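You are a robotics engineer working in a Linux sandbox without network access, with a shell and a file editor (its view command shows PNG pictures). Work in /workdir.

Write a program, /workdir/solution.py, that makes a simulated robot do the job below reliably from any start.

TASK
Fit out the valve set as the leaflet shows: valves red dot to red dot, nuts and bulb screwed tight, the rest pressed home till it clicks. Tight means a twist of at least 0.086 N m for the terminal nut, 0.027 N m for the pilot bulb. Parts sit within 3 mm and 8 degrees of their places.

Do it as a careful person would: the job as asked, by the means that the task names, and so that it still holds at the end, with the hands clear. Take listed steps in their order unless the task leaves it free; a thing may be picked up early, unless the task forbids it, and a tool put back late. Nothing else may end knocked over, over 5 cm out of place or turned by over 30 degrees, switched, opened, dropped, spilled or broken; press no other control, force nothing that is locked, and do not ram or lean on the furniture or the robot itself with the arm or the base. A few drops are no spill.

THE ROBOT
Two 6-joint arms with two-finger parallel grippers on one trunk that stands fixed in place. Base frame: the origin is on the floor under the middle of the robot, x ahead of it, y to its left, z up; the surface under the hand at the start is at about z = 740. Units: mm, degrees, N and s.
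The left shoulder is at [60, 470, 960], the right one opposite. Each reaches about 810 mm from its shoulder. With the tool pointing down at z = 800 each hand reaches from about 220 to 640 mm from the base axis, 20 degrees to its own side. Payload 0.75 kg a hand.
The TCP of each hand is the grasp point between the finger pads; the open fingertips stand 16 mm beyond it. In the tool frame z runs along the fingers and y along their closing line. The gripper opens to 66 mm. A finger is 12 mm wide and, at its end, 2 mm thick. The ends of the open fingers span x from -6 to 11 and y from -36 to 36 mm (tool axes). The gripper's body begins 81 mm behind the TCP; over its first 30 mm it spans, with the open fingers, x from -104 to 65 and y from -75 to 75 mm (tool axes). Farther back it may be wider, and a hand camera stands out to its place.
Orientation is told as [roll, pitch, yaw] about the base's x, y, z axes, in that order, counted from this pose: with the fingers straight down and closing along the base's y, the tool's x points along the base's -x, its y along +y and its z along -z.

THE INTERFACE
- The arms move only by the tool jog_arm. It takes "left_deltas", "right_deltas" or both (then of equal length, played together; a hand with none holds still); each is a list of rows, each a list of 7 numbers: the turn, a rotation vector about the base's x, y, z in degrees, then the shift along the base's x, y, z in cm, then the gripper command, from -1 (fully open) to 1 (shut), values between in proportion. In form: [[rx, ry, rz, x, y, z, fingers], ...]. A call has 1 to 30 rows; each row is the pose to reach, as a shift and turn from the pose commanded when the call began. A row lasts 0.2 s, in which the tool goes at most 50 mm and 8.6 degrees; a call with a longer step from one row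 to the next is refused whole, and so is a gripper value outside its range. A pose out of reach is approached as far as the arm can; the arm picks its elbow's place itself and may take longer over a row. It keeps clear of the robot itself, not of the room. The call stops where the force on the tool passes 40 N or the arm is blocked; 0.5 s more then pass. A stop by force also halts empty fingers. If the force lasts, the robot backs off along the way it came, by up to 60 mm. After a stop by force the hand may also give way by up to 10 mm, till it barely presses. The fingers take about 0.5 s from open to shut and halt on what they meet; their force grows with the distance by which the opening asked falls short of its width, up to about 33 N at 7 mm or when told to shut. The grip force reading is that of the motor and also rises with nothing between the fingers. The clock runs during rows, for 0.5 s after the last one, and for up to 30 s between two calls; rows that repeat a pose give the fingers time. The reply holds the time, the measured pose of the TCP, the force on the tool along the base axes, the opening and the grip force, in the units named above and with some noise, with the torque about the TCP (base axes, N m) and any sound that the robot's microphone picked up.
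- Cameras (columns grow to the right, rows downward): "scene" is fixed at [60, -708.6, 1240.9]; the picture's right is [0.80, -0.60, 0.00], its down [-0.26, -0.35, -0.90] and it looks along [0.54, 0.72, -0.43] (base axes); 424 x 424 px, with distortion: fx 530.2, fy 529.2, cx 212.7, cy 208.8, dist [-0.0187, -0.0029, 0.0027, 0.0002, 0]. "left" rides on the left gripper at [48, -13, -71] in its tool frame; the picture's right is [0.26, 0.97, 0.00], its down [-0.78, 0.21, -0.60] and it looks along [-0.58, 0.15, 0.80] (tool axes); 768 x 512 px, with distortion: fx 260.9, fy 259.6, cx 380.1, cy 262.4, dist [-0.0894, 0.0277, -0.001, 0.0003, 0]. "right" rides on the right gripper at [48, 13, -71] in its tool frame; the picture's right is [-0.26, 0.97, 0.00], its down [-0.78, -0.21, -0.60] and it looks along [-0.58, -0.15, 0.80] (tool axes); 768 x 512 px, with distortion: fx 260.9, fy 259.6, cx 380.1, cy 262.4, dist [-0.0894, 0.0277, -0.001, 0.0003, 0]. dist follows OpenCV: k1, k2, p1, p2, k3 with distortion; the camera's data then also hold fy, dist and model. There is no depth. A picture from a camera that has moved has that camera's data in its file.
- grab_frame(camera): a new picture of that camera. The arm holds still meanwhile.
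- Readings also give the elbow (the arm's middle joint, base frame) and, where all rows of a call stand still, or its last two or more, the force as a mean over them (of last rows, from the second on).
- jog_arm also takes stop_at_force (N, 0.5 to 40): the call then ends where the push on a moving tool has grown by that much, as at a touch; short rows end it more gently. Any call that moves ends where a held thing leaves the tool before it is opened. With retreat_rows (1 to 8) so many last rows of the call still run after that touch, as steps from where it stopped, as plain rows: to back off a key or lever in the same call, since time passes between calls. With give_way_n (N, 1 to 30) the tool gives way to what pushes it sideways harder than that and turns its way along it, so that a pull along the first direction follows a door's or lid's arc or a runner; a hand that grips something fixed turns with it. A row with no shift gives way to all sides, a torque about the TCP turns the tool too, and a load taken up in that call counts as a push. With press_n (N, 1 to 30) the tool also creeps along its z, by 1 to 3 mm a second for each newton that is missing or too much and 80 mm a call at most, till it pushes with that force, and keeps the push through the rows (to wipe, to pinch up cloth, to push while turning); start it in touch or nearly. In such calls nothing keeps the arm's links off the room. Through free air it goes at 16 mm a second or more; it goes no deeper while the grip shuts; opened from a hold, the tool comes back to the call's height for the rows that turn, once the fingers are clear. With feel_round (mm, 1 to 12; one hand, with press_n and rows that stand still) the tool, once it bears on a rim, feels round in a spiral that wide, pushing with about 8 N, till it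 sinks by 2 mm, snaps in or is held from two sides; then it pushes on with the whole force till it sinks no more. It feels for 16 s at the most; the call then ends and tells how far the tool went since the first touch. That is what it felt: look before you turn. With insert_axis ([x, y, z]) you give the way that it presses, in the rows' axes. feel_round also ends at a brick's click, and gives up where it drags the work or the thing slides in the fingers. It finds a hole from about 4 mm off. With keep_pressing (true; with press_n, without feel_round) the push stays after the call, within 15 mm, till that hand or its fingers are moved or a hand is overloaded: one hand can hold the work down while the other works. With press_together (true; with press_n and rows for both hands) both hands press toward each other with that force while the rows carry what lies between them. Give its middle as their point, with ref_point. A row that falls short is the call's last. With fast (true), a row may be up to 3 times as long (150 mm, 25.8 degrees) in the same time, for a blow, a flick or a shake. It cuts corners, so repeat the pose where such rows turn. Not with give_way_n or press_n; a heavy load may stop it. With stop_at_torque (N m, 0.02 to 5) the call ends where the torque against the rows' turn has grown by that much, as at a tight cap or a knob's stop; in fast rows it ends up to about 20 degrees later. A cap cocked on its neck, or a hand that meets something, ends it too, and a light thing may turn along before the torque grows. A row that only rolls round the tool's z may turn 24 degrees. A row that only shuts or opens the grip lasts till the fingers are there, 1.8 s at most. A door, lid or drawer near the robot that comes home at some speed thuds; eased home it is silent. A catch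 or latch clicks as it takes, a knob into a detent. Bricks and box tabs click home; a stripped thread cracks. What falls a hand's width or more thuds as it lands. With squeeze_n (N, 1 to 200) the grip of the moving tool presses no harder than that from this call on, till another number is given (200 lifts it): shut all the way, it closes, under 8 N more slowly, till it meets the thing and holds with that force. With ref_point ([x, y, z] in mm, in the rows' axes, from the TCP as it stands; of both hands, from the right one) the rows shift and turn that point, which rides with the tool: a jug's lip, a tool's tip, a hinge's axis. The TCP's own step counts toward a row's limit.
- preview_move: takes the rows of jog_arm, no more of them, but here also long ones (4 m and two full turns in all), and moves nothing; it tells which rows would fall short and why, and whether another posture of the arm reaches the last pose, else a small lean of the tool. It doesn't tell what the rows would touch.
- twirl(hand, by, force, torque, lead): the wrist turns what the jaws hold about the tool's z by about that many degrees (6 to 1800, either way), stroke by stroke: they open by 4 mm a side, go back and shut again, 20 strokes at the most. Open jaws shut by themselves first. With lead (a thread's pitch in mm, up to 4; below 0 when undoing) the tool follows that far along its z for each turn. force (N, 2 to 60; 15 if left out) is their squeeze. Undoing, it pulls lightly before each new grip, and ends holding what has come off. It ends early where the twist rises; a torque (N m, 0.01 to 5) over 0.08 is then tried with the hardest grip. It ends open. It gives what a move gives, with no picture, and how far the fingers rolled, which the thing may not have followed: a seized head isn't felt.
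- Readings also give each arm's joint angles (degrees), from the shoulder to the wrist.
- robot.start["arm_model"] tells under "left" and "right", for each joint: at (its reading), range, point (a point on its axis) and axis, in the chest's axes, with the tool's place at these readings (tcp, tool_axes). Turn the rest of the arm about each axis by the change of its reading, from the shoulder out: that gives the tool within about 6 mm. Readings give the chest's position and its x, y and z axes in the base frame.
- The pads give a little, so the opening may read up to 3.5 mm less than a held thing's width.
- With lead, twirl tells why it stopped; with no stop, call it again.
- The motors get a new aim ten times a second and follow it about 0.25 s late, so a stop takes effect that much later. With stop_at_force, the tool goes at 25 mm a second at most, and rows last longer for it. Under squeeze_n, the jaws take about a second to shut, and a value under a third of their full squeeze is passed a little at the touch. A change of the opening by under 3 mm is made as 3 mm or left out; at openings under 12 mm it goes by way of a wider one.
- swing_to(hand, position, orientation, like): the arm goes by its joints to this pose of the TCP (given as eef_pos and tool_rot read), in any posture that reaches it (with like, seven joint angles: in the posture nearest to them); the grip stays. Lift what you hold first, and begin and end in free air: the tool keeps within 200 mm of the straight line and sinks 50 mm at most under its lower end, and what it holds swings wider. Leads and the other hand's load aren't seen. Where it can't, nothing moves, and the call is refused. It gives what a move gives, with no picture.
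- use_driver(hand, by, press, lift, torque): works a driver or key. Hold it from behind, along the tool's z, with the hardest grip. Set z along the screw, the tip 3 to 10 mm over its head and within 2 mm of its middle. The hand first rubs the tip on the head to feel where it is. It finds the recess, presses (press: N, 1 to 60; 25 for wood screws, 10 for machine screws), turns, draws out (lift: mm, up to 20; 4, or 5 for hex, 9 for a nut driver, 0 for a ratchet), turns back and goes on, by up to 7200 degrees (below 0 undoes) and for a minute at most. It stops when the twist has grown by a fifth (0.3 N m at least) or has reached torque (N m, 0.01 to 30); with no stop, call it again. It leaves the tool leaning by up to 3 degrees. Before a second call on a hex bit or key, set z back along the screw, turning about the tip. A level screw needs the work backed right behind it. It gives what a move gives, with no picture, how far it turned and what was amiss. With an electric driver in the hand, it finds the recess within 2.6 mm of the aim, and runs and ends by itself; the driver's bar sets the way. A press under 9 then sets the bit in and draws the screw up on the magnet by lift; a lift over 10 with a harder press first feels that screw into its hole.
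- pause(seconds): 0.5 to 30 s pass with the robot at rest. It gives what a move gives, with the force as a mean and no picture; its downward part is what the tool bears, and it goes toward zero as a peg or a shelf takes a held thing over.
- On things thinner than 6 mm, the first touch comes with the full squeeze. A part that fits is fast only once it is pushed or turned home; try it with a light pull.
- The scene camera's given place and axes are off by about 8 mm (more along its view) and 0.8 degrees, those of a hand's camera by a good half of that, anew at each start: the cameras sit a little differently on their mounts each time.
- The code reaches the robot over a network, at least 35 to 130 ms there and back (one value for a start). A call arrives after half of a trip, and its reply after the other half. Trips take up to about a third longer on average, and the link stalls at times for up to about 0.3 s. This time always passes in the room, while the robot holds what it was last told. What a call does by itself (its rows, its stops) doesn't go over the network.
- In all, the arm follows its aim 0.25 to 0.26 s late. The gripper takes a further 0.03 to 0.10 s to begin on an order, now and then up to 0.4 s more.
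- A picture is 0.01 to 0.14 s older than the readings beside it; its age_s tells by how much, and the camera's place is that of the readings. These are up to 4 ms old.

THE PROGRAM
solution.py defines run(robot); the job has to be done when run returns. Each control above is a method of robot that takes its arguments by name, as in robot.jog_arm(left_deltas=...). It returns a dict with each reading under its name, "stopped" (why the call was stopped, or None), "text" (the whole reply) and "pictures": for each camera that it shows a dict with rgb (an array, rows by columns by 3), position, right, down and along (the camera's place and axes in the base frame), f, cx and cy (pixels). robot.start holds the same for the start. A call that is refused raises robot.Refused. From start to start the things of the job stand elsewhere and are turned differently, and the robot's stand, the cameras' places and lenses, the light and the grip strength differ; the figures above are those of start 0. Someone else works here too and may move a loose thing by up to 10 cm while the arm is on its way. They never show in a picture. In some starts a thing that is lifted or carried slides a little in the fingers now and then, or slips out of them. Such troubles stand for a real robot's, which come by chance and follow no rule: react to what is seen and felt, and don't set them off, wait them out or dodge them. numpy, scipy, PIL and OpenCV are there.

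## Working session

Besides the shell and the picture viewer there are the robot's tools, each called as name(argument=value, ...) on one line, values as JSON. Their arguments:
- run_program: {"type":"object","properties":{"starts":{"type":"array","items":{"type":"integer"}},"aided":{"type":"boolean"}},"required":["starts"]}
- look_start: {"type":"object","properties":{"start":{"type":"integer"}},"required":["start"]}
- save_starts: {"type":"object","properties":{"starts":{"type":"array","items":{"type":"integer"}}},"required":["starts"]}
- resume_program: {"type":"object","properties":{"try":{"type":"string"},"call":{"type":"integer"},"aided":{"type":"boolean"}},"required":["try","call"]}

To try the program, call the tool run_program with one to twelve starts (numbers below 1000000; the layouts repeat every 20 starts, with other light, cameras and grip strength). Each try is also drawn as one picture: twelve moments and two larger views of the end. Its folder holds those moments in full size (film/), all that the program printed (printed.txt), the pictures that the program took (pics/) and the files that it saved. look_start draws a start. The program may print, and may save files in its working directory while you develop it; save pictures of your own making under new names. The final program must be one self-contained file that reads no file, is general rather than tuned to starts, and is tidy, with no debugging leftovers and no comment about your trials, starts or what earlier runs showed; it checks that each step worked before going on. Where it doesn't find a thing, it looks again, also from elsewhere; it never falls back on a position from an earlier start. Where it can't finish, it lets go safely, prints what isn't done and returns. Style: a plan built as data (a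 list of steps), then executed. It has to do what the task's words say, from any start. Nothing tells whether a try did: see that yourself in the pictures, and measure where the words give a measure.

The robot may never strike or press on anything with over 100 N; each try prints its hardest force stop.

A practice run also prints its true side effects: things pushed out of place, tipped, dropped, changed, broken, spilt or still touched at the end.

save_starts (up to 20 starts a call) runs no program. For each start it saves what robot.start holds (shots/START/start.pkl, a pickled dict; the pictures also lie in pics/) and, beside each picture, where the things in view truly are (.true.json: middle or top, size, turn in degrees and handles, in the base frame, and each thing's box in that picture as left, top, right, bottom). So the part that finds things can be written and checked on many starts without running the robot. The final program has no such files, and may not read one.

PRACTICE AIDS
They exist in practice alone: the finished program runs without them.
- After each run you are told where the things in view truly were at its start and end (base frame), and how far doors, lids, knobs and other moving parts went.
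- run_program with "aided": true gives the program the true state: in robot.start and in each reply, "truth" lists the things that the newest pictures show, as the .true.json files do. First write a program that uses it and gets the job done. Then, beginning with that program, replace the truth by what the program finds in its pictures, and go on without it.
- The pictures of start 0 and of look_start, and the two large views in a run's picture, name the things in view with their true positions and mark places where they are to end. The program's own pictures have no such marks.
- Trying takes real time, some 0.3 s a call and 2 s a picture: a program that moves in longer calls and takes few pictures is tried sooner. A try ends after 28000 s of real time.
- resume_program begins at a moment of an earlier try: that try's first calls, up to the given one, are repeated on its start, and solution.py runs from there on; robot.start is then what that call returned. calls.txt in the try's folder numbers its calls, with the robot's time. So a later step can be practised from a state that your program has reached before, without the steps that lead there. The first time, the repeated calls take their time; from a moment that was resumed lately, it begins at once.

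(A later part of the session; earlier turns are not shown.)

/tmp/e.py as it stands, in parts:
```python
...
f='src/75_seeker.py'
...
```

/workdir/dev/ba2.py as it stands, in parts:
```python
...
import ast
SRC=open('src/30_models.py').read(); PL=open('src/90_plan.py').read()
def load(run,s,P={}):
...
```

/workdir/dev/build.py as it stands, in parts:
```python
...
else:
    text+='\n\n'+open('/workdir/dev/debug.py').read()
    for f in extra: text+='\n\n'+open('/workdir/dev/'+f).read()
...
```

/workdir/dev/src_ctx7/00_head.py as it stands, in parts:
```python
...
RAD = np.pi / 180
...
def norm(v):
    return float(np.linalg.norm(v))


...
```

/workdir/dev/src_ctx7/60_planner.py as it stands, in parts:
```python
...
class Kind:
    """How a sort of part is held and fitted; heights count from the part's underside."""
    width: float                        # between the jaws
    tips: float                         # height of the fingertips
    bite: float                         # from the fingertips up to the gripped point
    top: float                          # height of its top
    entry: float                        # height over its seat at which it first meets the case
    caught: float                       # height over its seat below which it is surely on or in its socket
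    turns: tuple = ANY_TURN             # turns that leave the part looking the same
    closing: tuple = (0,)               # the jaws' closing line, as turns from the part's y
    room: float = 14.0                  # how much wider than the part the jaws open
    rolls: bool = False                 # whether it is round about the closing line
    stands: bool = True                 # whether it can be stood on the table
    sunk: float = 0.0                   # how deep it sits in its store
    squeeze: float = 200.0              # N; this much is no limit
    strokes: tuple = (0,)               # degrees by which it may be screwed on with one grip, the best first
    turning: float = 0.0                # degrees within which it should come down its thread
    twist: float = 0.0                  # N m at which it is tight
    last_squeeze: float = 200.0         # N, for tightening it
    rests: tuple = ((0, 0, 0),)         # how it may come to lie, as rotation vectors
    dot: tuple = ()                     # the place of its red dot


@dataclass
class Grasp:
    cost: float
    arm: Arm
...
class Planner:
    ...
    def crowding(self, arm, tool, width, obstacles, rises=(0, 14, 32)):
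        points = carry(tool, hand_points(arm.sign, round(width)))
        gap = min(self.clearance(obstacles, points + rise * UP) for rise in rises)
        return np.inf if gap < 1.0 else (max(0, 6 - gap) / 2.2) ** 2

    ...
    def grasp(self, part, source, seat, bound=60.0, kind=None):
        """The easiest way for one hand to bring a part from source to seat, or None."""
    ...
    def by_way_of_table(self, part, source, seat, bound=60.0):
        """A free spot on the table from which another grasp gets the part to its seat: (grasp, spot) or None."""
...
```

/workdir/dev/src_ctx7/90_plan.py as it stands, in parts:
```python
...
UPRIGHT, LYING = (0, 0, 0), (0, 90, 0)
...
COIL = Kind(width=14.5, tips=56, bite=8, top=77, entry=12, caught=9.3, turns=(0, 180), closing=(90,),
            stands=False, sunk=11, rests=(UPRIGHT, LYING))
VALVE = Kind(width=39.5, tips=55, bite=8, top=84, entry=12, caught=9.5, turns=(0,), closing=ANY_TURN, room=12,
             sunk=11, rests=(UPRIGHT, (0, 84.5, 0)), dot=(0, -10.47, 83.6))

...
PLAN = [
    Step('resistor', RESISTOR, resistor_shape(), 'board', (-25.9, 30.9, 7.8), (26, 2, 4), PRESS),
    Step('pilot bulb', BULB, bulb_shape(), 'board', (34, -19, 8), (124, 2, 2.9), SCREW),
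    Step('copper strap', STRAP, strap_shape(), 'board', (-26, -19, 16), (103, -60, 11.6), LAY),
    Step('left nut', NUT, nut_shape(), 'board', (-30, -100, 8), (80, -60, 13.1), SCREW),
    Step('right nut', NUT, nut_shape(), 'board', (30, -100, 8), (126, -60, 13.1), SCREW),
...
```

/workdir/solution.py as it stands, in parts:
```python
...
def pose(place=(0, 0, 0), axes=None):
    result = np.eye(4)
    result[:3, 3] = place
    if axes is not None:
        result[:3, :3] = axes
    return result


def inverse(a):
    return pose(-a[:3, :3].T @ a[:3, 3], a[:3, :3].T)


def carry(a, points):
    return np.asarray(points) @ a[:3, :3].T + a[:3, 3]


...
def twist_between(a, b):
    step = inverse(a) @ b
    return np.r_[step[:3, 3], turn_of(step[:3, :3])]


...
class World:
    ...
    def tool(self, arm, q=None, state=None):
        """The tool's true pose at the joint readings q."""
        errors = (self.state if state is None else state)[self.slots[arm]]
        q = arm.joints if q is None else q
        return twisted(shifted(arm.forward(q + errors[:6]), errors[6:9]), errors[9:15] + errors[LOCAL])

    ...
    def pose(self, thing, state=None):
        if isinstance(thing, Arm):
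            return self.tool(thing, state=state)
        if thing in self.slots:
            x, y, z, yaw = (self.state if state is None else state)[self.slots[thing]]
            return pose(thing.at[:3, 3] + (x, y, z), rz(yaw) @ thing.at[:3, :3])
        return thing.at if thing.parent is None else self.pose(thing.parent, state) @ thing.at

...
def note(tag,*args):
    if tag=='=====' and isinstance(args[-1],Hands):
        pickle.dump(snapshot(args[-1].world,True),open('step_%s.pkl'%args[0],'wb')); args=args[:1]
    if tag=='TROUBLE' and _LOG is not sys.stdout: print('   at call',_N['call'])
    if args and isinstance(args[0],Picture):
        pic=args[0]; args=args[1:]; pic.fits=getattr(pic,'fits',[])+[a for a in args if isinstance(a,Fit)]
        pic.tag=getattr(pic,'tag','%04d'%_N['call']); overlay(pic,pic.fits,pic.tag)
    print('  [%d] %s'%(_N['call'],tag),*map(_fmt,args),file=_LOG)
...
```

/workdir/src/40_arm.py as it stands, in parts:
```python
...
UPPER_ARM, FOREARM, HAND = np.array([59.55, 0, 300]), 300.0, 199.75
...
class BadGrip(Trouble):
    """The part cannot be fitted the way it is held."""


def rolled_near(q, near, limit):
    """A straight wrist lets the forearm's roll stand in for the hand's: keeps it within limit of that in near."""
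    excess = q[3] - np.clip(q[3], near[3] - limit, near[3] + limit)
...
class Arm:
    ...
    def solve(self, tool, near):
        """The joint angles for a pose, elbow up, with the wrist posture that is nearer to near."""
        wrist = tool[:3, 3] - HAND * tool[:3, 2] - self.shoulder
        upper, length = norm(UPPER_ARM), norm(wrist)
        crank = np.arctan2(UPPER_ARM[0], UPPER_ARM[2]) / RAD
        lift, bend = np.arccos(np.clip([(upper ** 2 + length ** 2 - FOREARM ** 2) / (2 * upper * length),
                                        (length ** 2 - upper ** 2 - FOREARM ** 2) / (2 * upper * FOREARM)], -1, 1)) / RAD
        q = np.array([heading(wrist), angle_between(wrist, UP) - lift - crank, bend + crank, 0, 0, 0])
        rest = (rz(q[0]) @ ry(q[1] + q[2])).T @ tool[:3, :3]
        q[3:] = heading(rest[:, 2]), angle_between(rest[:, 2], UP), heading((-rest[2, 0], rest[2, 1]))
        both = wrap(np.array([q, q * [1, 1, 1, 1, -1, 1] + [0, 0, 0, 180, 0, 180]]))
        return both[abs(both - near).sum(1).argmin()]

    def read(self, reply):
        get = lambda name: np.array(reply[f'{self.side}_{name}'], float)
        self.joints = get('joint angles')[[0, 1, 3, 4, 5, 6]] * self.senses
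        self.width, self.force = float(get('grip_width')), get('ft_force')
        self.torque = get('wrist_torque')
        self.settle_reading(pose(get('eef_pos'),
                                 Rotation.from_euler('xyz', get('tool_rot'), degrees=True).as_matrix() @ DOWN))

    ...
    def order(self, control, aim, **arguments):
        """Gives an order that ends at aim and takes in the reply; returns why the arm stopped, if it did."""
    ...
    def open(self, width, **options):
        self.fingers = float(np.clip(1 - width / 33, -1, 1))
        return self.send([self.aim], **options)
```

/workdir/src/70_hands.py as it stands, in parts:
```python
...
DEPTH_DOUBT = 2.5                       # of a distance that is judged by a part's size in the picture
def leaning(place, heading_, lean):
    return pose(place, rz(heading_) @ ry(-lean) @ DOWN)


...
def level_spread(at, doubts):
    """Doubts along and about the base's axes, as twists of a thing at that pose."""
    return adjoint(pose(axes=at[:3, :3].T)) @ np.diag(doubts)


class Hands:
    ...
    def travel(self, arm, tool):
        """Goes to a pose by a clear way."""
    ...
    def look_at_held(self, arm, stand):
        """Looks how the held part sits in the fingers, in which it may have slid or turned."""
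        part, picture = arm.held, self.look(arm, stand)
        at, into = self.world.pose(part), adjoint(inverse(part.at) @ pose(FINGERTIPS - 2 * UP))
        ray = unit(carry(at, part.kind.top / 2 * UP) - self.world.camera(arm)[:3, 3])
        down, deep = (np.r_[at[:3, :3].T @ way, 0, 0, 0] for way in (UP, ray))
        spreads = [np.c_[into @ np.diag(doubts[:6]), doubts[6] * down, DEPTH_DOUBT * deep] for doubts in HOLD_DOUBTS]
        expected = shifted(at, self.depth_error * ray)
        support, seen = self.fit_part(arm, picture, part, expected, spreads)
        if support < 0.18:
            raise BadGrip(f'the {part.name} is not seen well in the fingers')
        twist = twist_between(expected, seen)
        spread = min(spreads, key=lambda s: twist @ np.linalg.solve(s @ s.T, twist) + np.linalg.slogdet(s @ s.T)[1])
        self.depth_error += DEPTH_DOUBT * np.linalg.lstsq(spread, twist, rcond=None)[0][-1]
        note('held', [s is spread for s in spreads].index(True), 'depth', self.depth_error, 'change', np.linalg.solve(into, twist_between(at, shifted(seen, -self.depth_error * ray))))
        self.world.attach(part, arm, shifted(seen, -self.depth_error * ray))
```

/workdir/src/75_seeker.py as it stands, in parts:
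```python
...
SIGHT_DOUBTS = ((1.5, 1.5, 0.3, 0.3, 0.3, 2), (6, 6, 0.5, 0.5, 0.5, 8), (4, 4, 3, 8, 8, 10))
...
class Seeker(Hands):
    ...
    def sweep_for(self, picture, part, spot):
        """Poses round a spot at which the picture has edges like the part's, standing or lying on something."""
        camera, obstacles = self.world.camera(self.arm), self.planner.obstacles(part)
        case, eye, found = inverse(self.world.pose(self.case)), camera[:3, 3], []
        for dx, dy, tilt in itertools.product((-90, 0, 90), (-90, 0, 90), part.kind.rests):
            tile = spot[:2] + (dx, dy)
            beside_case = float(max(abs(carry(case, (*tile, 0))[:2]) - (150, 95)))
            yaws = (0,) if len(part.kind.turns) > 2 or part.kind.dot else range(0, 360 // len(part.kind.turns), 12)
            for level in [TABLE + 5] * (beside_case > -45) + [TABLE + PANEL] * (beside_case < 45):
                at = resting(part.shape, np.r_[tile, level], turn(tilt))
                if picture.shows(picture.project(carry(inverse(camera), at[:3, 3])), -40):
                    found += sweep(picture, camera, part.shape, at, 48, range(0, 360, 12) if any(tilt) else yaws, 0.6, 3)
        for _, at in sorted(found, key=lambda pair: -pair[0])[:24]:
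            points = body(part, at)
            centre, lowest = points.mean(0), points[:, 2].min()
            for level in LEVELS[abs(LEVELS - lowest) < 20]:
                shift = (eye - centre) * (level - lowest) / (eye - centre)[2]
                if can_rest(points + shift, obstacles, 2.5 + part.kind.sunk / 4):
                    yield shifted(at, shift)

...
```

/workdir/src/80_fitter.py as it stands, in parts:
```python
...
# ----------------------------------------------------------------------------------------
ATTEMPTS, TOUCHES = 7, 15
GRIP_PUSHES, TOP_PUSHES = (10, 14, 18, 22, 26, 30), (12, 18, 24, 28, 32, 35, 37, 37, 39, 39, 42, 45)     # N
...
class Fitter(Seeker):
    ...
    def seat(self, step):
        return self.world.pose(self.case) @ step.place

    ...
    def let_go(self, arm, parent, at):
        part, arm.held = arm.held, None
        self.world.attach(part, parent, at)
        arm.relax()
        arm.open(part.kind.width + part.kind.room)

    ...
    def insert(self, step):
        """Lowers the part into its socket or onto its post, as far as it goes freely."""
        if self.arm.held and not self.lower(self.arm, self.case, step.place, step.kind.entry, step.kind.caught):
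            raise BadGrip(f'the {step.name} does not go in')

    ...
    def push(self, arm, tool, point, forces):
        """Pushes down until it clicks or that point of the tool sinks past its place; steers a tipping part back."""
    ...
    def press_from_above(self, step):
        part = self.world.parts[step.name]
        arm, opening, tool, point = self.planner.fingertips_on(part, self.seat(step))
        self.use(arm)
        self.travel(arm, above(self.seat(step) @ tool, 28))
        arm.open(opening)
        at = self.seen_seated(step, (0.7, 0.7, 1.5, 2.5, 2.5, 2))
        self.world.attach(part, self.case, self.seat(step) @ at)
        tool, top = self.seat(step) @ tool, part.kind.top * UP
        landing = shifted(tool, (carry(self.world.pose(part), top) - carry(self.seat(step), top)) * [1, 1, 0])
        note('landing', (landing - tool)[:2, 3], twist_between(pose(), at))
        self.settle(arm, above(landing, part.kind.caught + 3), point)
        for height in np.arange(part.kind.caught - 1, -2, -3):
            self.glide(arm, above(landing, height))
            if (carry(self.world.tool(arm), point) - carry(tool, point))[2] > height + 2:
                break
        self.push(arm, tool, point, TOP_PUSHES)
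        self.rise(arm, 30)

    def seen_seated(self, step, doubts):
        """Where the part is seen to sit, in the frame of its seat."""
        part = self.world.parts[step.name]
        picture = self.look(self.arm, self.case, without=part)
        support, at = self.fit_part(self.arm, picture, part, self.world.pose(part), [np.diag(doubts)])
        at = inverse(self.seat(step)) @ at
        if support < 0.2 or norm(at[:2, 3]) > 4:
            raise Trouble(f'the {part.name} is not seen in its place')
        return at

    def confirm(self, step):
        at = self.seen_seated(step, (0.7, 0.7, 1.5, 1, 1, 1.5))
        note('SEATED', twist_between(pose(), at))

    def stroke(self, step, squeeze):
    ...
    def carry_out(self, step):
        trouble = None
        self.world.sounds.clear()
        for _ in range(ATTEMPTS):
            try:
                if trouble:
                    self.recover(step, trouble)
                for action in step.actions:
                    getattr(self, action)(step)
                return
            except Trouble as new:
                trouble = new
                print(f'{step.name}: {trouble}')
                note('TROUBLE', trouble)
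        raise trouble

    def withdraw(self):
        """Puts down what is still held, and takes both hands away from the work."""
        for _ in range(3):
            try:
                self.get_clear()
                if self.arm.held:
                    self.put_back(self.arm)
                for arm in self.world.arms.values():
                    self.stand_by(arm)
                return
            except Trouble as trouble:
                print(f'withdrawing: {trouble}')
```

View /workdir/v.png

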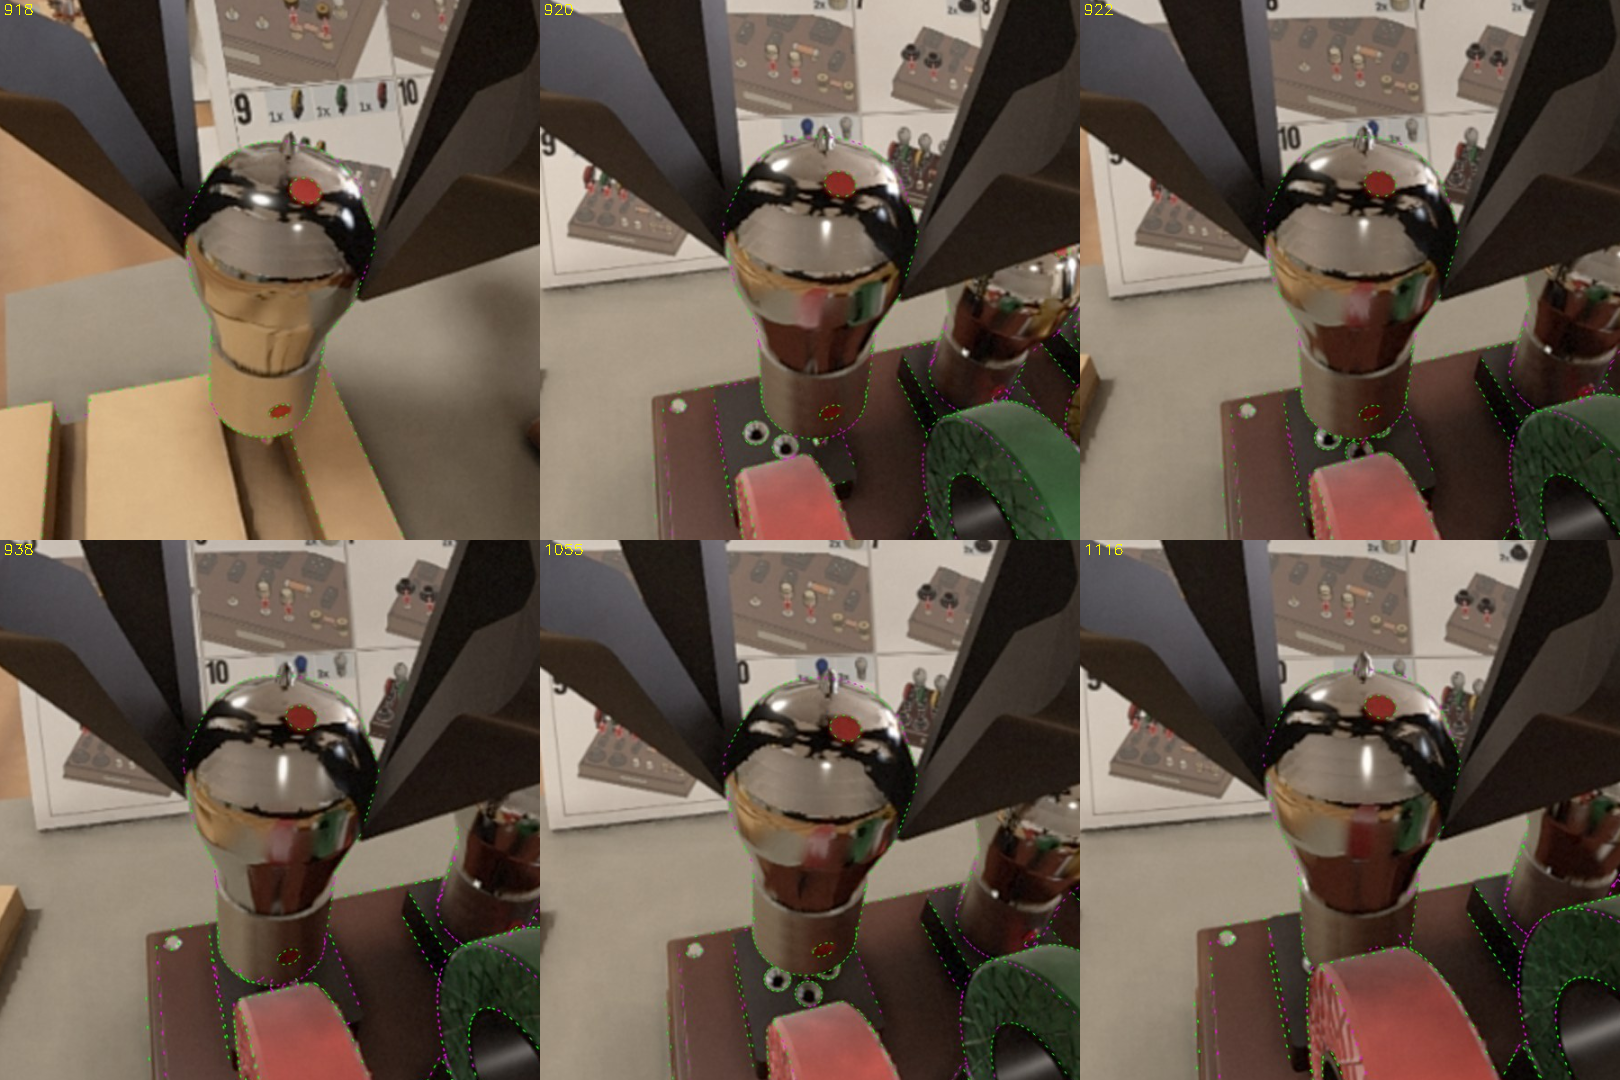

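```bash
cd /workdir; cat > dev/depthstat.py <<'E'
import re,glob,sys,numpy as np
num=lambda s:[float(x) for x in re.findall(r'-?\d+\.?\d*',s)]
rows={}
for r in sorted(glob.glob('runs/02[3]_*')+glob.glob('runs/01[5-8]_*')):
    try: L=open(r+'/log.txt').read().splitlines()
    except: continue
    name=None; d=0; miss=[]; first=True
    for l in L:
        if '=====' in l: name=l.split('===== ')[1].strip(); d=0; miss=[]; first=True; firstpush=None
        elif '] held ' in l: d=num(l.split('depth')[1])[0]
        elif '] missed' in l: miss.append((d,num(l.split('missed')[1])[2]))
        elif '] push 10' in l and firstpush is None: firstpush=num(l.split('push 10')[1])[:3]
        elif '] pushed' in l and first:
            first=False; rows.setdefault(name.split()[-1],[]).append((r[5:],name,d,num(l.split('pushed')[1]),miss,firstpush))
for k,v in rows.items():
    d=np.array([x[2] for x in v]); p=np.array([x[3] for x in v]); f=np.array([x[5] or [np.nan]*3 for x in v])
    ms=np.array([m for x in v for m in x[4][:1]]).reshape(-1,2)
    print(k,len(v),'depth %.2f+-%.2f'%(d.mean(),d.std()),'pushed z',np.percentile(p[:,2],[10,50,90]).round(1),'first z',np.nanpercentile(f[:,0],[10,50,90]).round(1),
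      'with misses',len(ms),'counts',sorted(len(x[4]) for x in v if x[4]))
    if len(ms): print('   first miss (depth,z):',' '.join('(%.1f %.1f)'%tuple(m) for m in ms))
    ok=np.isfinite(f[:,0])&(f[:,0]>4)
    if ok.sum()>8: print('   first-push z vs depth: slope',np.polyfit(d[ok],f[ok,0],1).round(2),'r',np.corrcoef(d[ok],f[ok,0])[0,1].round(2),'sd',f[ok,0].std().round(2))
E
python dev/depthstat.py; awk '/===== first valve/{p=1} p' runs/023_start409/log.txt | grep -E "^\s+\[" | grep -v -E "glide|FOOT|match|dot" | awk -F'[][]' '$2>=1176' | cut -c1-150 | head -60
```

```text
wheel 40 depth -0.21+-0.83 pushed z [-0.1  0.4  1. ] first z [1.4 1.8 2.4] with misses 9 counts [1, 1, 1, 1, 1, 1, 1, 2, 4]
   first miss (depth,z): (-0.4 12.0) (-0.0 16.6) (-0.6 9.8) (-0.7 9.4) (-1.1 12.2) (-0.4 9.9) (-0.8 10.0) (-1.3 9.3) (-0.9 9.9)
coil 60 depth 0.72+-1.57 pushed z [-0.2  0.4  1.2] first z [1.2 1.6 2.5] with misses 14 counts [1, 1, 1, 1, 1, 1, 1, 1, 1, 1, 1, 1, 2, 2]
   first miss (depth,z): (-0.9 11.7) (4.8 11.3) (2.1 9.7) (2.1 13.3) (1.6 12.3) (0.2 9.6) (1.3 11.8) (2.3 10.8) (-1.6 12.5) (-0.5 10.3) (-1.4 11.0) (-0.0 10.1) (-2.5 14.2) (0.9 11.0)
valve 80 depth -0.06+-0.67 pushed z [-3.9  0.3  1.2] first z [6.8 7.7 8.2] with misses 12 counts [1, 1, 1, 1, 1, 1, 1, 2, 2, 3, 3, 29]
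   first miss (depth,z): (0.1 10.6) (0.1 10.5) (-1.0 9.7) (0.6 12.6) (-0.5 12.4) (-0.4 12.2) (-2.0 11.2) (-0.5 13.2) (-0.9 12.0) (1.3 10.8) (-0.8 9.7) (-0.8 11.9)
   first-push z vs depth: slope [0.18 7.59] r 0.18 sd 0.66
resistor 12 depth 0.94+-0.48 pushed z [-0.5  0.   1.1] first z [4.9 5.2 5.6] with misses 0 counts []
   first-push z vs depth: slope [0.49 4.9 ] r 0.36 sd 0.66
knob 24 depth 0.14+-0.47 pushed z [-0.7 -0.3  0.2] first z [0.7 1.  1.4] with misses 4 counts [1, 1, 1, 1]
   first miss (depth,z): (-0.1 10.2) (0.2 12.5) (0.3 8.8) (0.3 11.7)
condenser 12 depth -0.08+-0.43 pushed z [-1.  -0.4  0.4] first z [0.6 1.1 1.4] with misses 1 counts [1]
   first miss (depth,z): (-0.6 10.0)
  [1176] push 12 12.84 [-2.52  0.96] steer [0. 0.] [ 8.3 -5.9  1.1]
  [1177] push 18 12.45 [-0.37  0.13] steer [ 0.91 -0.13] [-5.2  2.9 14.1]
  [1178] push 24 12.46 [ 0.49 -0.34] steer [ 0.91 -0.13] [ 1.3 -2.4 20.5]
  [1179] push 28 12.38 [0.94 0.06] steer [ 0.91 -0.13] [ 1.3 -1.  25.2]
  [1180] push 32 12.30 [1.13 0.62] steer [ 0.79 -0.13] [-3.8  1.8 29.1]
  [1181] push 35 12.20 [0.31 1.18] steer [ 0.57 -0.13] [-1.5  0.8 33.3]
  [1182] push 37 12.18 [-0.02  0.98] steer [ 0.57 -0.37] [-5.1  3.  34.7]
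  [1183] push 37 12.18 [-0.02  0.98] steer [ 0.57 -0.51] [-4.4  4.3 36.7]
  [1184] push 39 12.19 [-0.12  0.79] steer [ 0.57 -0.65] [-2.5  1.2 37.7]
  [1185] pushed [ 0.42  0.89 12.7 ]
  [1187] TROUBLE the first valve does not click home
  [1188] STATE [-1.   -0.17  5.56] tilt [-0.65 -1.87] yaw 0.12
  [1188] grasp left 0.84 20.00 0
  [1191] track case sup 0.56 n 1273 [ 0.22  0.06 -0.17  0.03 -0.03 -0.04]
  [1191] part first valve sup 0.52 n 100 score 15.63 [ 0.47  0.33 -0.1  -0.45  0.08 -0.42]
  [1191] part first valve sup 0.53 n 95 score 15.35 [-0.08  0.   -0.19 -0.19  0.61  0.93]
  [1191] TROUBLE the first valve does not stand as it did
  [1196] track case sup 0.56 n 1643 [-0.55 -0.04  0.12  0.01  0.15  0.11]
  [1196] track rack sup 0.86 n 230 [-0.78  0.35 -0.35 -0.01 -0.01  0.02]
  [1196] track board sup 0.62 n 197 [ 0.74 -0.39  0.45  0.02 -0.31 -0.11]
  [1196] best [16.23 16.11 14.7 ]
  [1199] track case sup 0.55 n 1639 [-0.4  -0.13 -0.41 -0.02  0.16  0.01]
  [1199] track rack sup 0.87 n 225 [-0.06  0.36 -0.64 -0.01 -0.02  0.01]
  [1199] track board sup 0.60 n 199 [ 0.16 -0.09  0.01 -0.09 -0.28 -0.04]
  [1199] best [20.59 18.34 16.64]
  [1199] FOUND first valve 18.28 case [547.1  110.33 804.88] tilt 0.16 moved 6.94
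  [1199] STATE [-2.15 -2.67 11.48] tilt [-0.04  0.15] yaw -0.18
  [1199] grasp left 0.84 20.00 0
  [1202] track case sup 0.56 n 1347 [ 0.2   0.21 -0.14  0.05 -0.04 -0.08]
  [1202] part first valve sup 0.58 n 98 score 19.17 [ 0.01  0.17 -0.04  0.15 -0.04  1.23]
  [1202] part first valve sup 0.59 n 99 score 19.75 [ 0.03  0.02 -0.02  0.04 -0.05  0.48]
  [1204] track case sup 0.53 n 1235 [-0.22 -0.03 -0.19  0.07 -0.01 -0.1 ]
  [1204] part first valve sup 0.64 n 123 score 22.98 [-0.24 -0.15  0.52  0.21  0.14 -1.57]
  [1204] part first valve sup 0.65 n 124 score 23.62 [-0.1  -0.18  0.41 -0.02 -0.07 -0.47]
  [1207] closed 37.40
  [1209] track case sup 0.56 n 1396 [ 0.1   0.02  0.12  0.   -0.04 -0.02]
  [1209] part first valve sup 0.62 n 138 score 23.65 [ 0.1  -1.14  0.4  -0.55 -0.51 -0.12]
  [1209] held 0 depth -0.75 change [ 0.22 -0.05  0.06  0.75  0.03 -0.14]
  [1211] track case sup 0.55 n 1361 [-0.02 -0.11 -0.11  0.01  0.   -0.02]
  [1211] part first valve sup 0.65 n 137 score 25.64 [ 0.04 -0.06  0.03 -0.03 -0.06  0.05]
  [1211] held 0 depth -0.79 change [ 0.01 -0.    0.    0.04 -0.02 -0.07]
  [1213] track case sup 0.54 n 1180 [-0.05  0.05  0.05  0.07  0.01 -0.02]
  [1213] part first valve sup 0.63 n 139 score 24.50 [ 0.02  0.11  0.18  0.21 -0.12  0.07]
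  [1213] held 0 depth -1.00 change [-0.02  0.04 -0.04 -0.08 -0.23 -0.05]
  [1218] push 10 6.19 [2.64 0.07] steer [0. 0.] [-1.4  0.4  6.4]
  [1219] push 14 4.63 [2.17 0.05] steer [-0.97  0.  ] [ 3.9 -1.4 10.7]
  [1220] push 18 3.82 [1.38 0.8 ] steer [-1.71  0.  ] [ 1.1 -0.6 13.7]
  [1221] push 22 -0.50 [0.45 1.36] steer [-2.05 -0.05] [-1.4  2.4 16.2]
  [1221] pushed [ 0.45  1.36 -0.5 ]
  [1226] track case sup 0.54 n 1215 [ 0.21  0.24  0.13  0.07 -0.04 -0.04]
  [1226] part first valve sup 0.49 n 107 score 13.98 [-0.07  1.17  0.4   0.96 -0.82  0.4 ]
  [1226] SEATED [-0.07  1.17  0.4   0.96 -0.82  0.4 ]
```

```bash
cd /workdir; cat >> dev/depthstat.py <<'E'
print()
for k,v in rows.items():
    s=sorted(v,key=lambda x:x[2]); print(k,' '.join('(%.1f: f%.1f p%.1f m%d)'%(x[2],(x[5] or [np.nan])[0],x[3][2],len(x[4])) for x in s[:5]+s[-6:]))
    d=np.array([x[2] for x in v]); p=np.array([x[3][2] for x in v]); ok=abs(p)<2.5
    print('    pushed z vs depth',np.polyfit(d[ok],p[ok],1).round(2),np.corrcoef(d[ok],p[ok])[0,1].round(2))
E
python dev/depthstat.py | tail -13; grep -h -A400 "===== resistor" runs/023_start*/log.txt | grep SEATED | head -0; for r in runs/023_start*; do echo $r $(awk '/===== resistor/{p=1} /===== pilot/{p=0} p' $r/log.txt | grep SEATED); done; cat runs/023_start418/printed.txt; ls runs/023_start418
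```

```text
wheel (-1.3: f1.2 p-0.1 m1) (-1.2: f1.6 p-0.0 m0) (-1.1: f1.4 p0.3 m1) (-1.1: f1.3 p-0.4 m0) (-1.1: f1.8 p1.0 m0) (0.8: f2.2 p0.6 m0) (0.8: f1.9 p0.7 m0) (0.9: f1.9 p0.5 m0) (1.0: f1.8 p0.6 m0) (1.4: f2.3 p0.5 m0) (2.9: f3.7 p2.4 m0)
    pushed z vs depth [0.43 0.54] 0.69
coil (-3.1: f1.2 p0.2 m0) (-2.5: f2.4 p1.2 m1) (-2.2: f2.5 p1.4 m0) (-2.0: f2.1 p0.7 m0) (-1.6: f1.3 p0.2 m1) (2.5: f1.9 p0.5 m0) (2.7: f1.5 p0.2 m0) (3.3: f2.5 p1.4 m0) (3.8: f1.6 p0.5 m0) (4.8: f1.6 p0.4 m1) (5.7: f1.6 p0.1 m0)
    pushed z vs depth [-0.    0.41] -0.0
valve (-3.0: f9.5 p9.2 m29) (-1.2: f6.5 p-0.3 m0) (-1.1: f7.8 p-1.1 m0) (-1.0: f6.8 p-0.5 m1) (-1.0: f7.8 p-3.8 m0) (0.9: f8.2 p0.3 m0) (0.9: f8.1 p1.8 m0) (0.9: f8.2 p0.2 m0) (1.3: f7.9 p0.0 m0) (1.3: f7.6 p-0.2 m1) (1.6: f7.7 p-0.1 m0)
    pushed z vs depth [0.4  0.41] 0.34
resistor (0.3: f5.5 p-0.1 m0) (0.6: f5.2 p-0.5 m0) (0.6: f4.6 p-0.3 m0) (0.6: f5.2 p2.6 m0) (0.6: f5.6 p-1.0 m0) (0.7: f5.1 p-0.0 m0) (1.0: f5.2 p0.5 m0) (1.1: f5.5 p0.1 m0) (1.6: f7.4 p0.7 m0) (1.7: f5.2 p1.1 m0) (1.8: f5.1 p0.1 m0)
    pushed z vs depth [ 0.79 -0.72] 0.7
knob (-0.9: f0.3 p-0.8 m0) (-0.8: f0.9 p-0.3 m0) (-0.6: f0.8 p-0.4 m0) (-0.4: f0.3 p-1.0 m0) (-0.1: f0.6 p-1.1 m0) (0.5: f0.8 p-0.4 m0) (0.6: f1.8 p0.4 m0) (0.7: f1.1 p-0.1 m0) (0.7: f1.8 p0.6 m0) (0.8: f1.0 p-0.5 m0) (1.0: f1.3 p-0.3 m0)
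    pushed z vs depth [ 0.34 -0.31] 0.44
condenser (-0.6: f1.2 p-0.6 m1) (-0.5: f1.5 p0.2 m0) (-0.4: f0.9 p-0.3 m0) (-0.3: f0.6 p-0.9 m0) (-0.3: f1.4 p-0.6 m0) (-0.2: f0.8 p-0.4 m0) (-0.0: f0.9 p-1.0 m0) (0.1: f0.9 p-0.3 m0) (0.2: f-2.5 p-4.0 m0) (0.3: f1.3 p0.2 m0) (1.0: f1.4 p0.6 m0)
    pushed z vs depth [ 0.6  -0.17] 0.52
runs/023_start400 [63] SEATED [-1.15 -0.05 0.09 1.43 0.07 0.28]
runs/023_start401 [45] SEATED [-0.74 0.25 0.07 -0.05 -0.99 -0.53]
runs/023_start402 [44] SEATED [-0.84 0.1 -0.14 -0.02 0.18 0.44]
runs/023_start403 [44] SEATED [-0.32 0.07 0.45 -0.01 -0.22 0.96]
runs/023_start406 [45] SEATED [-0.17 -0.02 0.21 0. -0.42 0.28]
runs/023_start408 [47] SEATED [-0.4 0.2 -0.22 -0.04 -0.38 -0.7 ]
runs/023_start409 [55] SEATED [-0.67 -0.22 0.58 0.04 0.49 1.67]
runs/023_start411 [44] SEATED [ 0.16 0.02 0.52 -0. -1.5 0.29]
runs/023_start414 [44] SEATED [-0.57 -0.01 0.35 0. 0.22 1.46]
runs/023_start417 [43] SEATED [ 0.41 0.05 0.41 -0.01 -1.38 -0.05]
runs/023_start418 [42] SEATED [ 0.98 0.46 -0.29 -0.1 0.14 0.01]
runs/023_start419 [45] SEATED [ 0.2 0.47 -0.33 -0.1 -0.29 -0.35]
All parts are fitted.
cpu 54 calls 949
calls.txt
film
film.png
log.txt
ov
pics
printed.txt
snaps.pkl
solution.py
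step_blue valve.pkl
step_condenser.pkl
step_copper strap.pkl
step_first valve.pkl
step_green coil.pkl
step_left knob.pkl
step_left nut.pkl
step_left wheel.pkl
step_pilot bulb.pkl
step_red coil.pkl
step_resistor.pkl
step_right knob.pkl
step_right nut.pkl
step_right wheel.pkl
step_second valve.pkl
step_third valve.pkl
step_yellow coil.pkl
```

```bash
cd /workdir; for r in runs/023_start* runs/01[5-9]_* runs/02[0-2]_*; do awk -v r=$r '/=====/{h=$3" "$4} /landing/{l=$0} /\] push 12/{print r, h, $4, l}' $r/log.txt; done | sed -E 's/ +/ /g' | cut -c1-150 | sort -k3,3 -k4,4n | awk '{print $1,$2,$3,$4, $NF}' | column -c 200 | head -40; python - <<'E'
import re,glob,numpy as np
rows={}
for r in sorted(glob.glob('/workdir/runs/023_*')):
    for l in open(r+'/log.txt'):
        if '=====' in l: name=l.split()[-1]
        elif '] held ' in l: rows.setdefault(name,[]).append(float(l.split('depth')[1].split()[0]))
for k,v in rows.items(): print(k,len(v),np.percentile(v,[0,10,50,90,100]).round(1))
E
```

```text
resistor 37 [0.3 0.6 0.8 1.6 1.8]
bulb 37 [-1.4 -0.7  0.3  1.3  2.3]
strap 36 [-0.3 -0.1  1.3  2.3  2.5]
nut 73 [0.3 0.6 1.1 1.6 2. ]
knob 72 [-1.1 -0.6  0.2  1.1  1.6]
wheel 79 [-1.3 -0.9 -0.3  0.4  3.1]
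condenser 37 [-3.6 -0.6 -0.   1.   2. ]
coil 108 [-2.5 -0.9  0.4  1.7  3.8]
valve 231 [-5.6 -1.8 -0.4  0.5  2.1]bash: column: command not found
```

```bash
cd /workdir; for r in runs/023_start* runs/01[5-9]_* runs/02[0-2]_*; do awk -v r=$r '/=====/{h=$NF} /\] push 12/{print h, $4}' $r/log.txt; done | sort -k1,1 -k2,2n | awk '{a[$1]=a[$1]" "$2} END{for(k in a) print k":"a[k]}'; for r in runs/023_start*; do awk '/=====/{h=$NF} /\] push /{f=$3} /\] pushed/{printf "%s:%s ", substr(h,1,3), f} END{print ""}' $r/log.txt; done; grep -h "tight" runs/023_start*/log.txt | sed -E 's/ +/ /g' | awk '{printf "%s |", $0; if (NR%3==0) print ""}' | cut -c1-200
```

```text
condenser: 2.32
wheel: 2.41
resistor: 1.44 3.34 3.79 9.38
valve: 3.17 3.56 3.83 8.05 10.67 12.84
res:30 res:35 kno:22 kno:18 whe:26 whe:26 con:30 coi:26 coi:26 coi:14 val:26 val:22 val:22 val:26 
res:22 kno:30 kno:26 whe:26 whe:30 con:26 coi:18 coi:22 coi:30 val:30 val:30 val:22 val:30 
res:22 kno:26 kno:22 whe:30 whe:18 con:26 coi:22 coi:30 coi:18 val:30 val:30 val:26 val:26 
res:22 kno:14 kno:30 whe:18 whe:26 con:30 coi:30 coi:18 coi:18 val:30 val:28 val:26 val:30 val:22 
res:26 kno:22 kno:26 whe:26 whe:22 con:30 coi:30 coi:22 coi:14 val:30 val:30 val:30 val:22 
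res:30 kno:22 kno:22 whe:18 whe:26 con:22 coi:18 coi:14 coi:22 val:30 val:26 val:30 val:30 
res:26 kno:30 kno:22 whe:22 whe:30 con:30 coi:30 coi:26 coi:30 val:30 val:22 val:22 val:30 val:30 val:30 val:39 val:22 
res:18 kno:18 kno:26 whe:26 whe:22 con:26 con:32 coi:30 coi:18 coi:14 val:26 val:30 val:26 val:26 
res:18 kno:26 kno:18 whe:30 whe:26 con:26 coi:30 coi:30 coi:18 val:22 val:22 val:30 val:22 
res:18 kno:18 kno:26 whe:22 whe:22 con:22 coi:18 coi:22 coi:22 val:22 val:30 val:30 val:26 
res:18 kno:18 kno:22 whe:30 whe:26 con:22 coi:26 coi:26 coi:26 val:22 val:22 val:30 val:30 val:28 
res:26 kno:26 kno:26 whe:26 whe:18 con:26 coi:22 coi:14 coi:30 val:30 val:26 val:28 val:26 val:30 
 [136] tight 8 [0.15 0.14 0.16] | [447] tight 53 [0.1 0.26 0.3 ] | [670] tight 41 [0. 0.21 0.24 0.2 ] |
 [118] tight 8 [0.19 0.15 0.22] | [436] tight 55 [0. 0.2 0.24 0.21] | [658] tight 41 [0. 0.18 0.19 0.17] |
 [115] tight 8 [0.11 0.18 0.2 ] | [323] tight 32 [0. 0.22 0.17 0.17] | [525] tight 32 [0. 0.21 0.2 0.22] |
 [117] tight 8 [0.12 0.16 0.13] | [323] tight 32 [0. 0.21 0.22 0.2 ] | [503] tight 32 [0. 0.19 0.18 0.18] |
 [120] tight 8 [0. 0.17 0.16 0.15] | [372] tight 41 [0. 0.24 0.16 0.17] | [553] tight 32 [0. 0.21 0.23 0.16] |
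 [131] tight 10 [0. 0.15 0.16 0.19] | [367] tight 38 [0.06 0.06 0.18] | [548] tight 32 [0. 0.21 0.22 0.17] |
 [142] tight 8 [0.12 0.1 0.13] | [347] tight 32 [0. 0.17 0.2 0.22] | [527] tight 32 [0. 0.13 0.25 0.15] |
 [117] tight 8 [0.17 0.14 0.15] | [364] tight 41 [0. 0.2 0.22 0.22] | [579] tight 38 [0. 0.05 0.06 0.29] |
 [118] tight 8 [0.12 0.12 0.1 ] | [337] tight 32 [0. 0.25 0.22 0.24] | [523] tight 32 [0.14 0.18 0.19] |
 [116] tight 8 [0.14 0.18 0.19] | [424] tight 53 [0.12 0.24 0.23] | [592] tight 29 [0. 0.08 0.08 0.05 0.19] |
 [114] tight 8 [0.13 0.13 0.13] | [324] tight 32 [0. 0.16 0.18 0.18] | [506] tight 32 [0. 0.2 0.22 0.22] |
 [117] tight 8 [0.18 0.14 0.14] | [321] tight 32 [0. 0.16 0.16 0.21] | [502] tight 32 [0. 0.17 0.22 0.14] |
```

```bash
cd /workdir; grep -H -E "left the fingers|thud" runs/*/printed.txt runs/*/log.txt 2>/dev/null | sed -E 's/ +/ /g; s/(jog_a|swing).*heard/heard/' | cut -c1-130 | grep -v printed | head -40; grep "1191\] dot" runs/023_start409/log.txt
```

```text
runs/017_start313/log.txt: [941] TROUBLE the red coil has left the fingers
runs/018_start312/log.txt: [114] TROUBLE the green coil has left the fingers
  [1191] dot 0.13 0.34 28 0.10
```

```bash
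cd /workdir; cp -r src dev/src_ctx8; python - <<'E'
import sys; sys.path.insert(0,'/workdir/dev'); from sub import *
sub('src/60_planner.py',"""    rests: tuple = ((0, 0, 0),)""","""    misjudged: float = 2.2              # by how much its size in a picture may mislead about its distance
    rests: tuple = ((0, 0, 0),)""")
sub('src/90_plan.py',"stands=False, sunk=11, rests=(UPRIGHT, LYING))\nVALVE","stands=False, sunk=11, misjudged=5, rests=(UPRIGHT, LYING))\nVALVE")
sub('src/90_plan.py',"sunk=11, rests=(UPRIGHT, (0, 84.5, 0))","sunk=11, misjudged=0.9, rests=(UPRIGHT, (0, 84.5, 0))")
sub('src/70_hands.py',"""        self.depth_error += DEPTH_DOUBT * np.linalg.lstsq(spread, twist, rcond=None)[0][-1]
""","""        self.depth_error += DEPTH_DOUBT * np.linalg.lstsq(spread, twist, rcond=None)[0][-1]
        self.depth_error = np.clip(self.depth_error, -part.kind.misjudged, part.kind.misjudged)
""")
sub('src/80_fitter.py',"ATTEMPTS, TOUCHES = 7, 15","ATTEMPTS, TOUCHES = 10, 15")
sub('src/80_fitter.py',"""            if (carry(self.world.tool(arm), point) - carry(tool, point))[2] > height + 2:
                break
        self.push(arm, tool, point, TOP_PUSHES)
""","""            reached = (carry(self.world.tool(arm), point) - carry(tool, point))[2]
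            if reached > height + 2:
                break
        if reached < part.kind.caught + 2.5:
            self.push(arm, tool, point, TOP_PUSHES)
""")
sub('src/80_fitter.py',"""        at = self.seen_seated(step, (0.7, 0.7, 1.5, 1, 1, 1.5))
        note('SEATED', twist_between(pose(), at))
""","""        self.seen_seated(step, (0.7, 0.7, 1.5, 1, 1, 1.5))
""")
sub('src/80_fitter.py',"""        at = inverse(self.seat(step)) @ at
        if support""","""        at = inverse(self.seat(step)) @ at
        note('SEATED', twist_between(pose(), at))
        if support""")
E
python dev/build.py final; awk 'length>120{print FILENAME":"FNR": "length": "$0}' solution.py; python -m pyflakes solution.py 2>&1 | head; python -m flake8 --version 2>&1 | head -1; grep -n "note\b" solution.py
```

```text
2013 lines
solution.py:755: 121:                                         (length ** 2 - upper ** 2 - FOREARM ** 2) / (2 * upper * FOREARM)], -1, 1)) / RAD
solution.py:1175: 125:         return (max(0, stretch - 556) / 15) ** 2 + (max(0, 30 - abs(q[4])) / 11) ** 2 + (q[3] / 110) ** 2 + (q[5] / 130) ** 2
solution.py:1189: 123:             cost = strains[k] + max(self.crowding(arm, a @ holds[k][1], kind.width + kind.room, obstacles) for a in turned)
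solution.py:1384: 121:                 self.travel(arm, leaning(carry(world.pose(world.stands[names[0]]), place), heading_ + 20 * rounds, lean))
solution.py:1489: 127:         spreads = [level_spread(at, doubts) for doubts in SIGHT_DOUBTS[:3 if part.searches or part.parent is self.case else 2]]
solution.py:1545: 121:                     found += sweep(picture, camera, part.shape, at, 48, range(0, 360, 12) if any(tilt) else yaws, 0.6, 3)
solution.py:1741: 123:             detour = planner.by_way_of_table(part, self.world.pose(part), self.seat(step), grasp.cost - 3 if grasp else 60)
python3.13: No module named pyflakes
python3.13: No module named flake8
```

```bash
cd /workdir; python - <<'E'
import sys; sys.path.insert(0,'/workdir/dev'); from sub import *
sub('src/40_arm.py',"""        lift, bend = np.arccos(np.clip([(upper ** 2 + length ** 2 - FOREARM ** 2) / (2 * upper * length),
                                        (length ** 2 - upper ** 2 - FOREARM ** 2) / (2 * upper * FOREARM)], -1, 1)) / RAD
""","""        cosines = [(upper ** 2 + length ** 2 - FOREARM ** 2) / (2 * upper * length),
                   (length ** 2 - upper ** 2 - FOREARM ** 2) / (2 * upper * FOREARM)]
        lift, bend = np.arccos(np.clip(cosines, -1, 1)) / RAD
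""")
sub('src/60_planner.py',"""        return (max(0, stretch - 556) / 15) ** 2 + (max(0, 30 - abs(q[4])) / 11) ** 2 + (q[3] / 110) ** 2 + (q[5] / 130) ** 2
""","""        return norm((max(0, stretch - 556) / 15, max(0, 30 - abs(q[4])) / 11, q[3] / 110, q[5] / 130)) ** 2
""")
sub('src/60_planner.py',"""            cost = strains[k] + max(self.crowding(arm, a @ holds[k][1], kind.width + kind.room, obstacles) for a in turned)
""","""            cost = strains[k] + max(self.crowding(arm, a @ holds[k][1], kind.opening, obstacles) for a in turned)
""")
sub('src/60_planner.py',"""    dot: tuple = ()                     # the place of its red dot
""","""    dot: tuple = ()                     # the place of its red dot

    @property
    def opening(self):
        return self.width + self.room
""")
import re
s=open('src/80_fitter.py').read()
s=s.replace("part.kind.width + part.kind.room","part.kind.opening").replace("kind.width + kind.room","kind.opening")
open('src/80_fitter.py','w').write(s)
sub('src/70_hands.py',"""                self.travel(arm, leaning(carry(world.pose(world.stands[names[0]]), place), heading_ + 20 * rounds, lean))
""","""                over = carry(world.pose(world.stands[names[0]]), place)
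                self.travel(arm, leaning(over, heading_ + 20 * rounds, lean))
""")
sub('src/75_seeker.py',"""        spreads = [level_spread(at, doubts) for doubts in SIGHT_DOUBTS[:3 if part.searches or part.parent is self.case else 2]]
""","""        may_lean = part.searches or part.parent is self.case
        spreads = [level_spread(at, doubts) for doubts in SIGHT_DOUBTS[:3 if may_lean else 2]]
""")
sub('src/75_seeker.py',"""            yaws = (0,) if len(part.kind.turns) > 2 or part.kind.dot else range(0, 360 // len(part.kind.turns), 12)
""","""            is_round = len(part.kind.turns) > 2 or part.kind.dot
            yaws = range(0, 360 if any(tilt) else 1 if is_round else 360 // len(part.kind.turns), 12)
""")
sub('src/75_seeker.py',"range(0, 360, 12) if any(tilt) else yaws, 0.6, 3)","yaws, 0.6, 3)")
sub('src/80_fitter.py',"""            detour = planner.by_way_of_table(part, self.world.pose(part), self.seat(step), grasp.cost - 3 if grasp else 60)
""","""            bound = grasp.cost - 3 if grasp else 60
            detour = planner.by_way_of_table(part, self.world.pose(part), self.seat(step), bound)
""")
sub('src/80_fitter.py',"""            except Trouble as new:
""","""            except SETBACKS as new:
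""")
sub('src/80_fitter.py',"""            except Trouble as trouble:
                print(f'withdrawing""","""            except SETBACKS as trouble:
                print(f'withdrawing""")
sub('src/90_plan.py',"    except Trouble as trouble:","    except SETBACKS as trouble:")
sub('src/40_arm.py','''    """The part cannot be fitted the way it is held."""
''','''    """The part cannot be fitted the way it is held."""


SETBACKS = (Trouble, ValueError, cv2.error)                  # also a fit that breaks down on a poor picture
''')
s=open('src/00_head.py').read()
s='''"""Fits out the valve set in the leaflet's order.

PLAN, at the end of this file, lists the steps; Fitter carries them out. The hand cameras find
the case, the board, the rack and each part by fitting solid models to the edges in a picture.
Each part is picked up, seen in the fingers, lowered by feel and then pressed till it clicks
or screwed till it is tight. After a trouble the part is looked for and the step begun again.
"""
'''+s
open('src/00_head.py','w').write(s)
E
python dev/build.py final; awk 'length>120{print FILENAME":"FNR": "length": "$0}' solution.py
python - <<'E'
import ast,re,numpy as np
print(issubclass(np.linalg.LinAlgError,ValueError))
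src=open('/workdir/solution.py').read(); t=ast.parse(src)
# names defined once and never used elsewhere
words=re.findall(r'[A-Za-z_]\w*',src)
from collections import Counter
c=Counter(words)
defs=set()
for n in ast.walk(t):
    if isinstance(n,(ast.FunctionDef,ast.ClassDef)): defs.add(n.name)
    if isinstance(n,ast.Name) and isinstance(n.ctx,ast.Store): defs.add(n.id)
    if isinstance(n,ast.Attribute) and isinstance(n.ctx,ast.Store): defs.add(n.attr)
print('once:',[d for d in defs if c[d]==1])
for f in ast.walk(t):
    if isinstance(f,ast.FunctionDef):
        st={n.id for n in ast.walk(f) if isinstance(n,ast.Name) and isinstance(n.ctx,ast.Store)}|{a.arg for a in f.args.args}
        ld={n.id for n in ast.walk(f) if isinstance(n,ast.Name) and isinstance(n.ctx,ast.Load)}
        if st-ld-{'_','self'}: print(f.name,st-ld-{'_','self'})
for a in ('found','trust','owner','offsets','index','outline','told_mount','mount_fits','searches'): print(a,len(re.findall(r'\.'+a+r'\b',src)))
import builtins
glob={n.name for n in t.body if isinstance(n,(ast.FunctionDef,ast.ClassDef))}
allstore=defs|{a.arg for f in ast.walk(t) if isinstance(f,(ast.FunctionDef,ast.Lambda)) for a in f.args.args+[x for x in (f.args.vararg,f.args.kwarg) if x]}|{(a.asname or a.name) for n in ast.walk(t) if isinstance(n,(ast.Import,ast.ImportFrom)) for a in n.names}|{n.name for n in ast.walk(t) if isinstance(n,ast.ExceptHandler)}
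print('undefined',{n.id for n in ast.walk(t) if isinstance(n,ast.Name) and n.id not in allstore and not hasattr(builtins,n.id)})
E
grep -n "found\b\|trust\|\.owner" dev/debug.py | head
```

```text
2032 lines
True
once: ['run']
found 0
trust 0
owner 1
offsets 3
index 6
outline 2
told_mount 4
mount_fits 2
searches 3
undefined set()
15:        for p,t,n in zip(px,o.trust,o.outline.normal):
```

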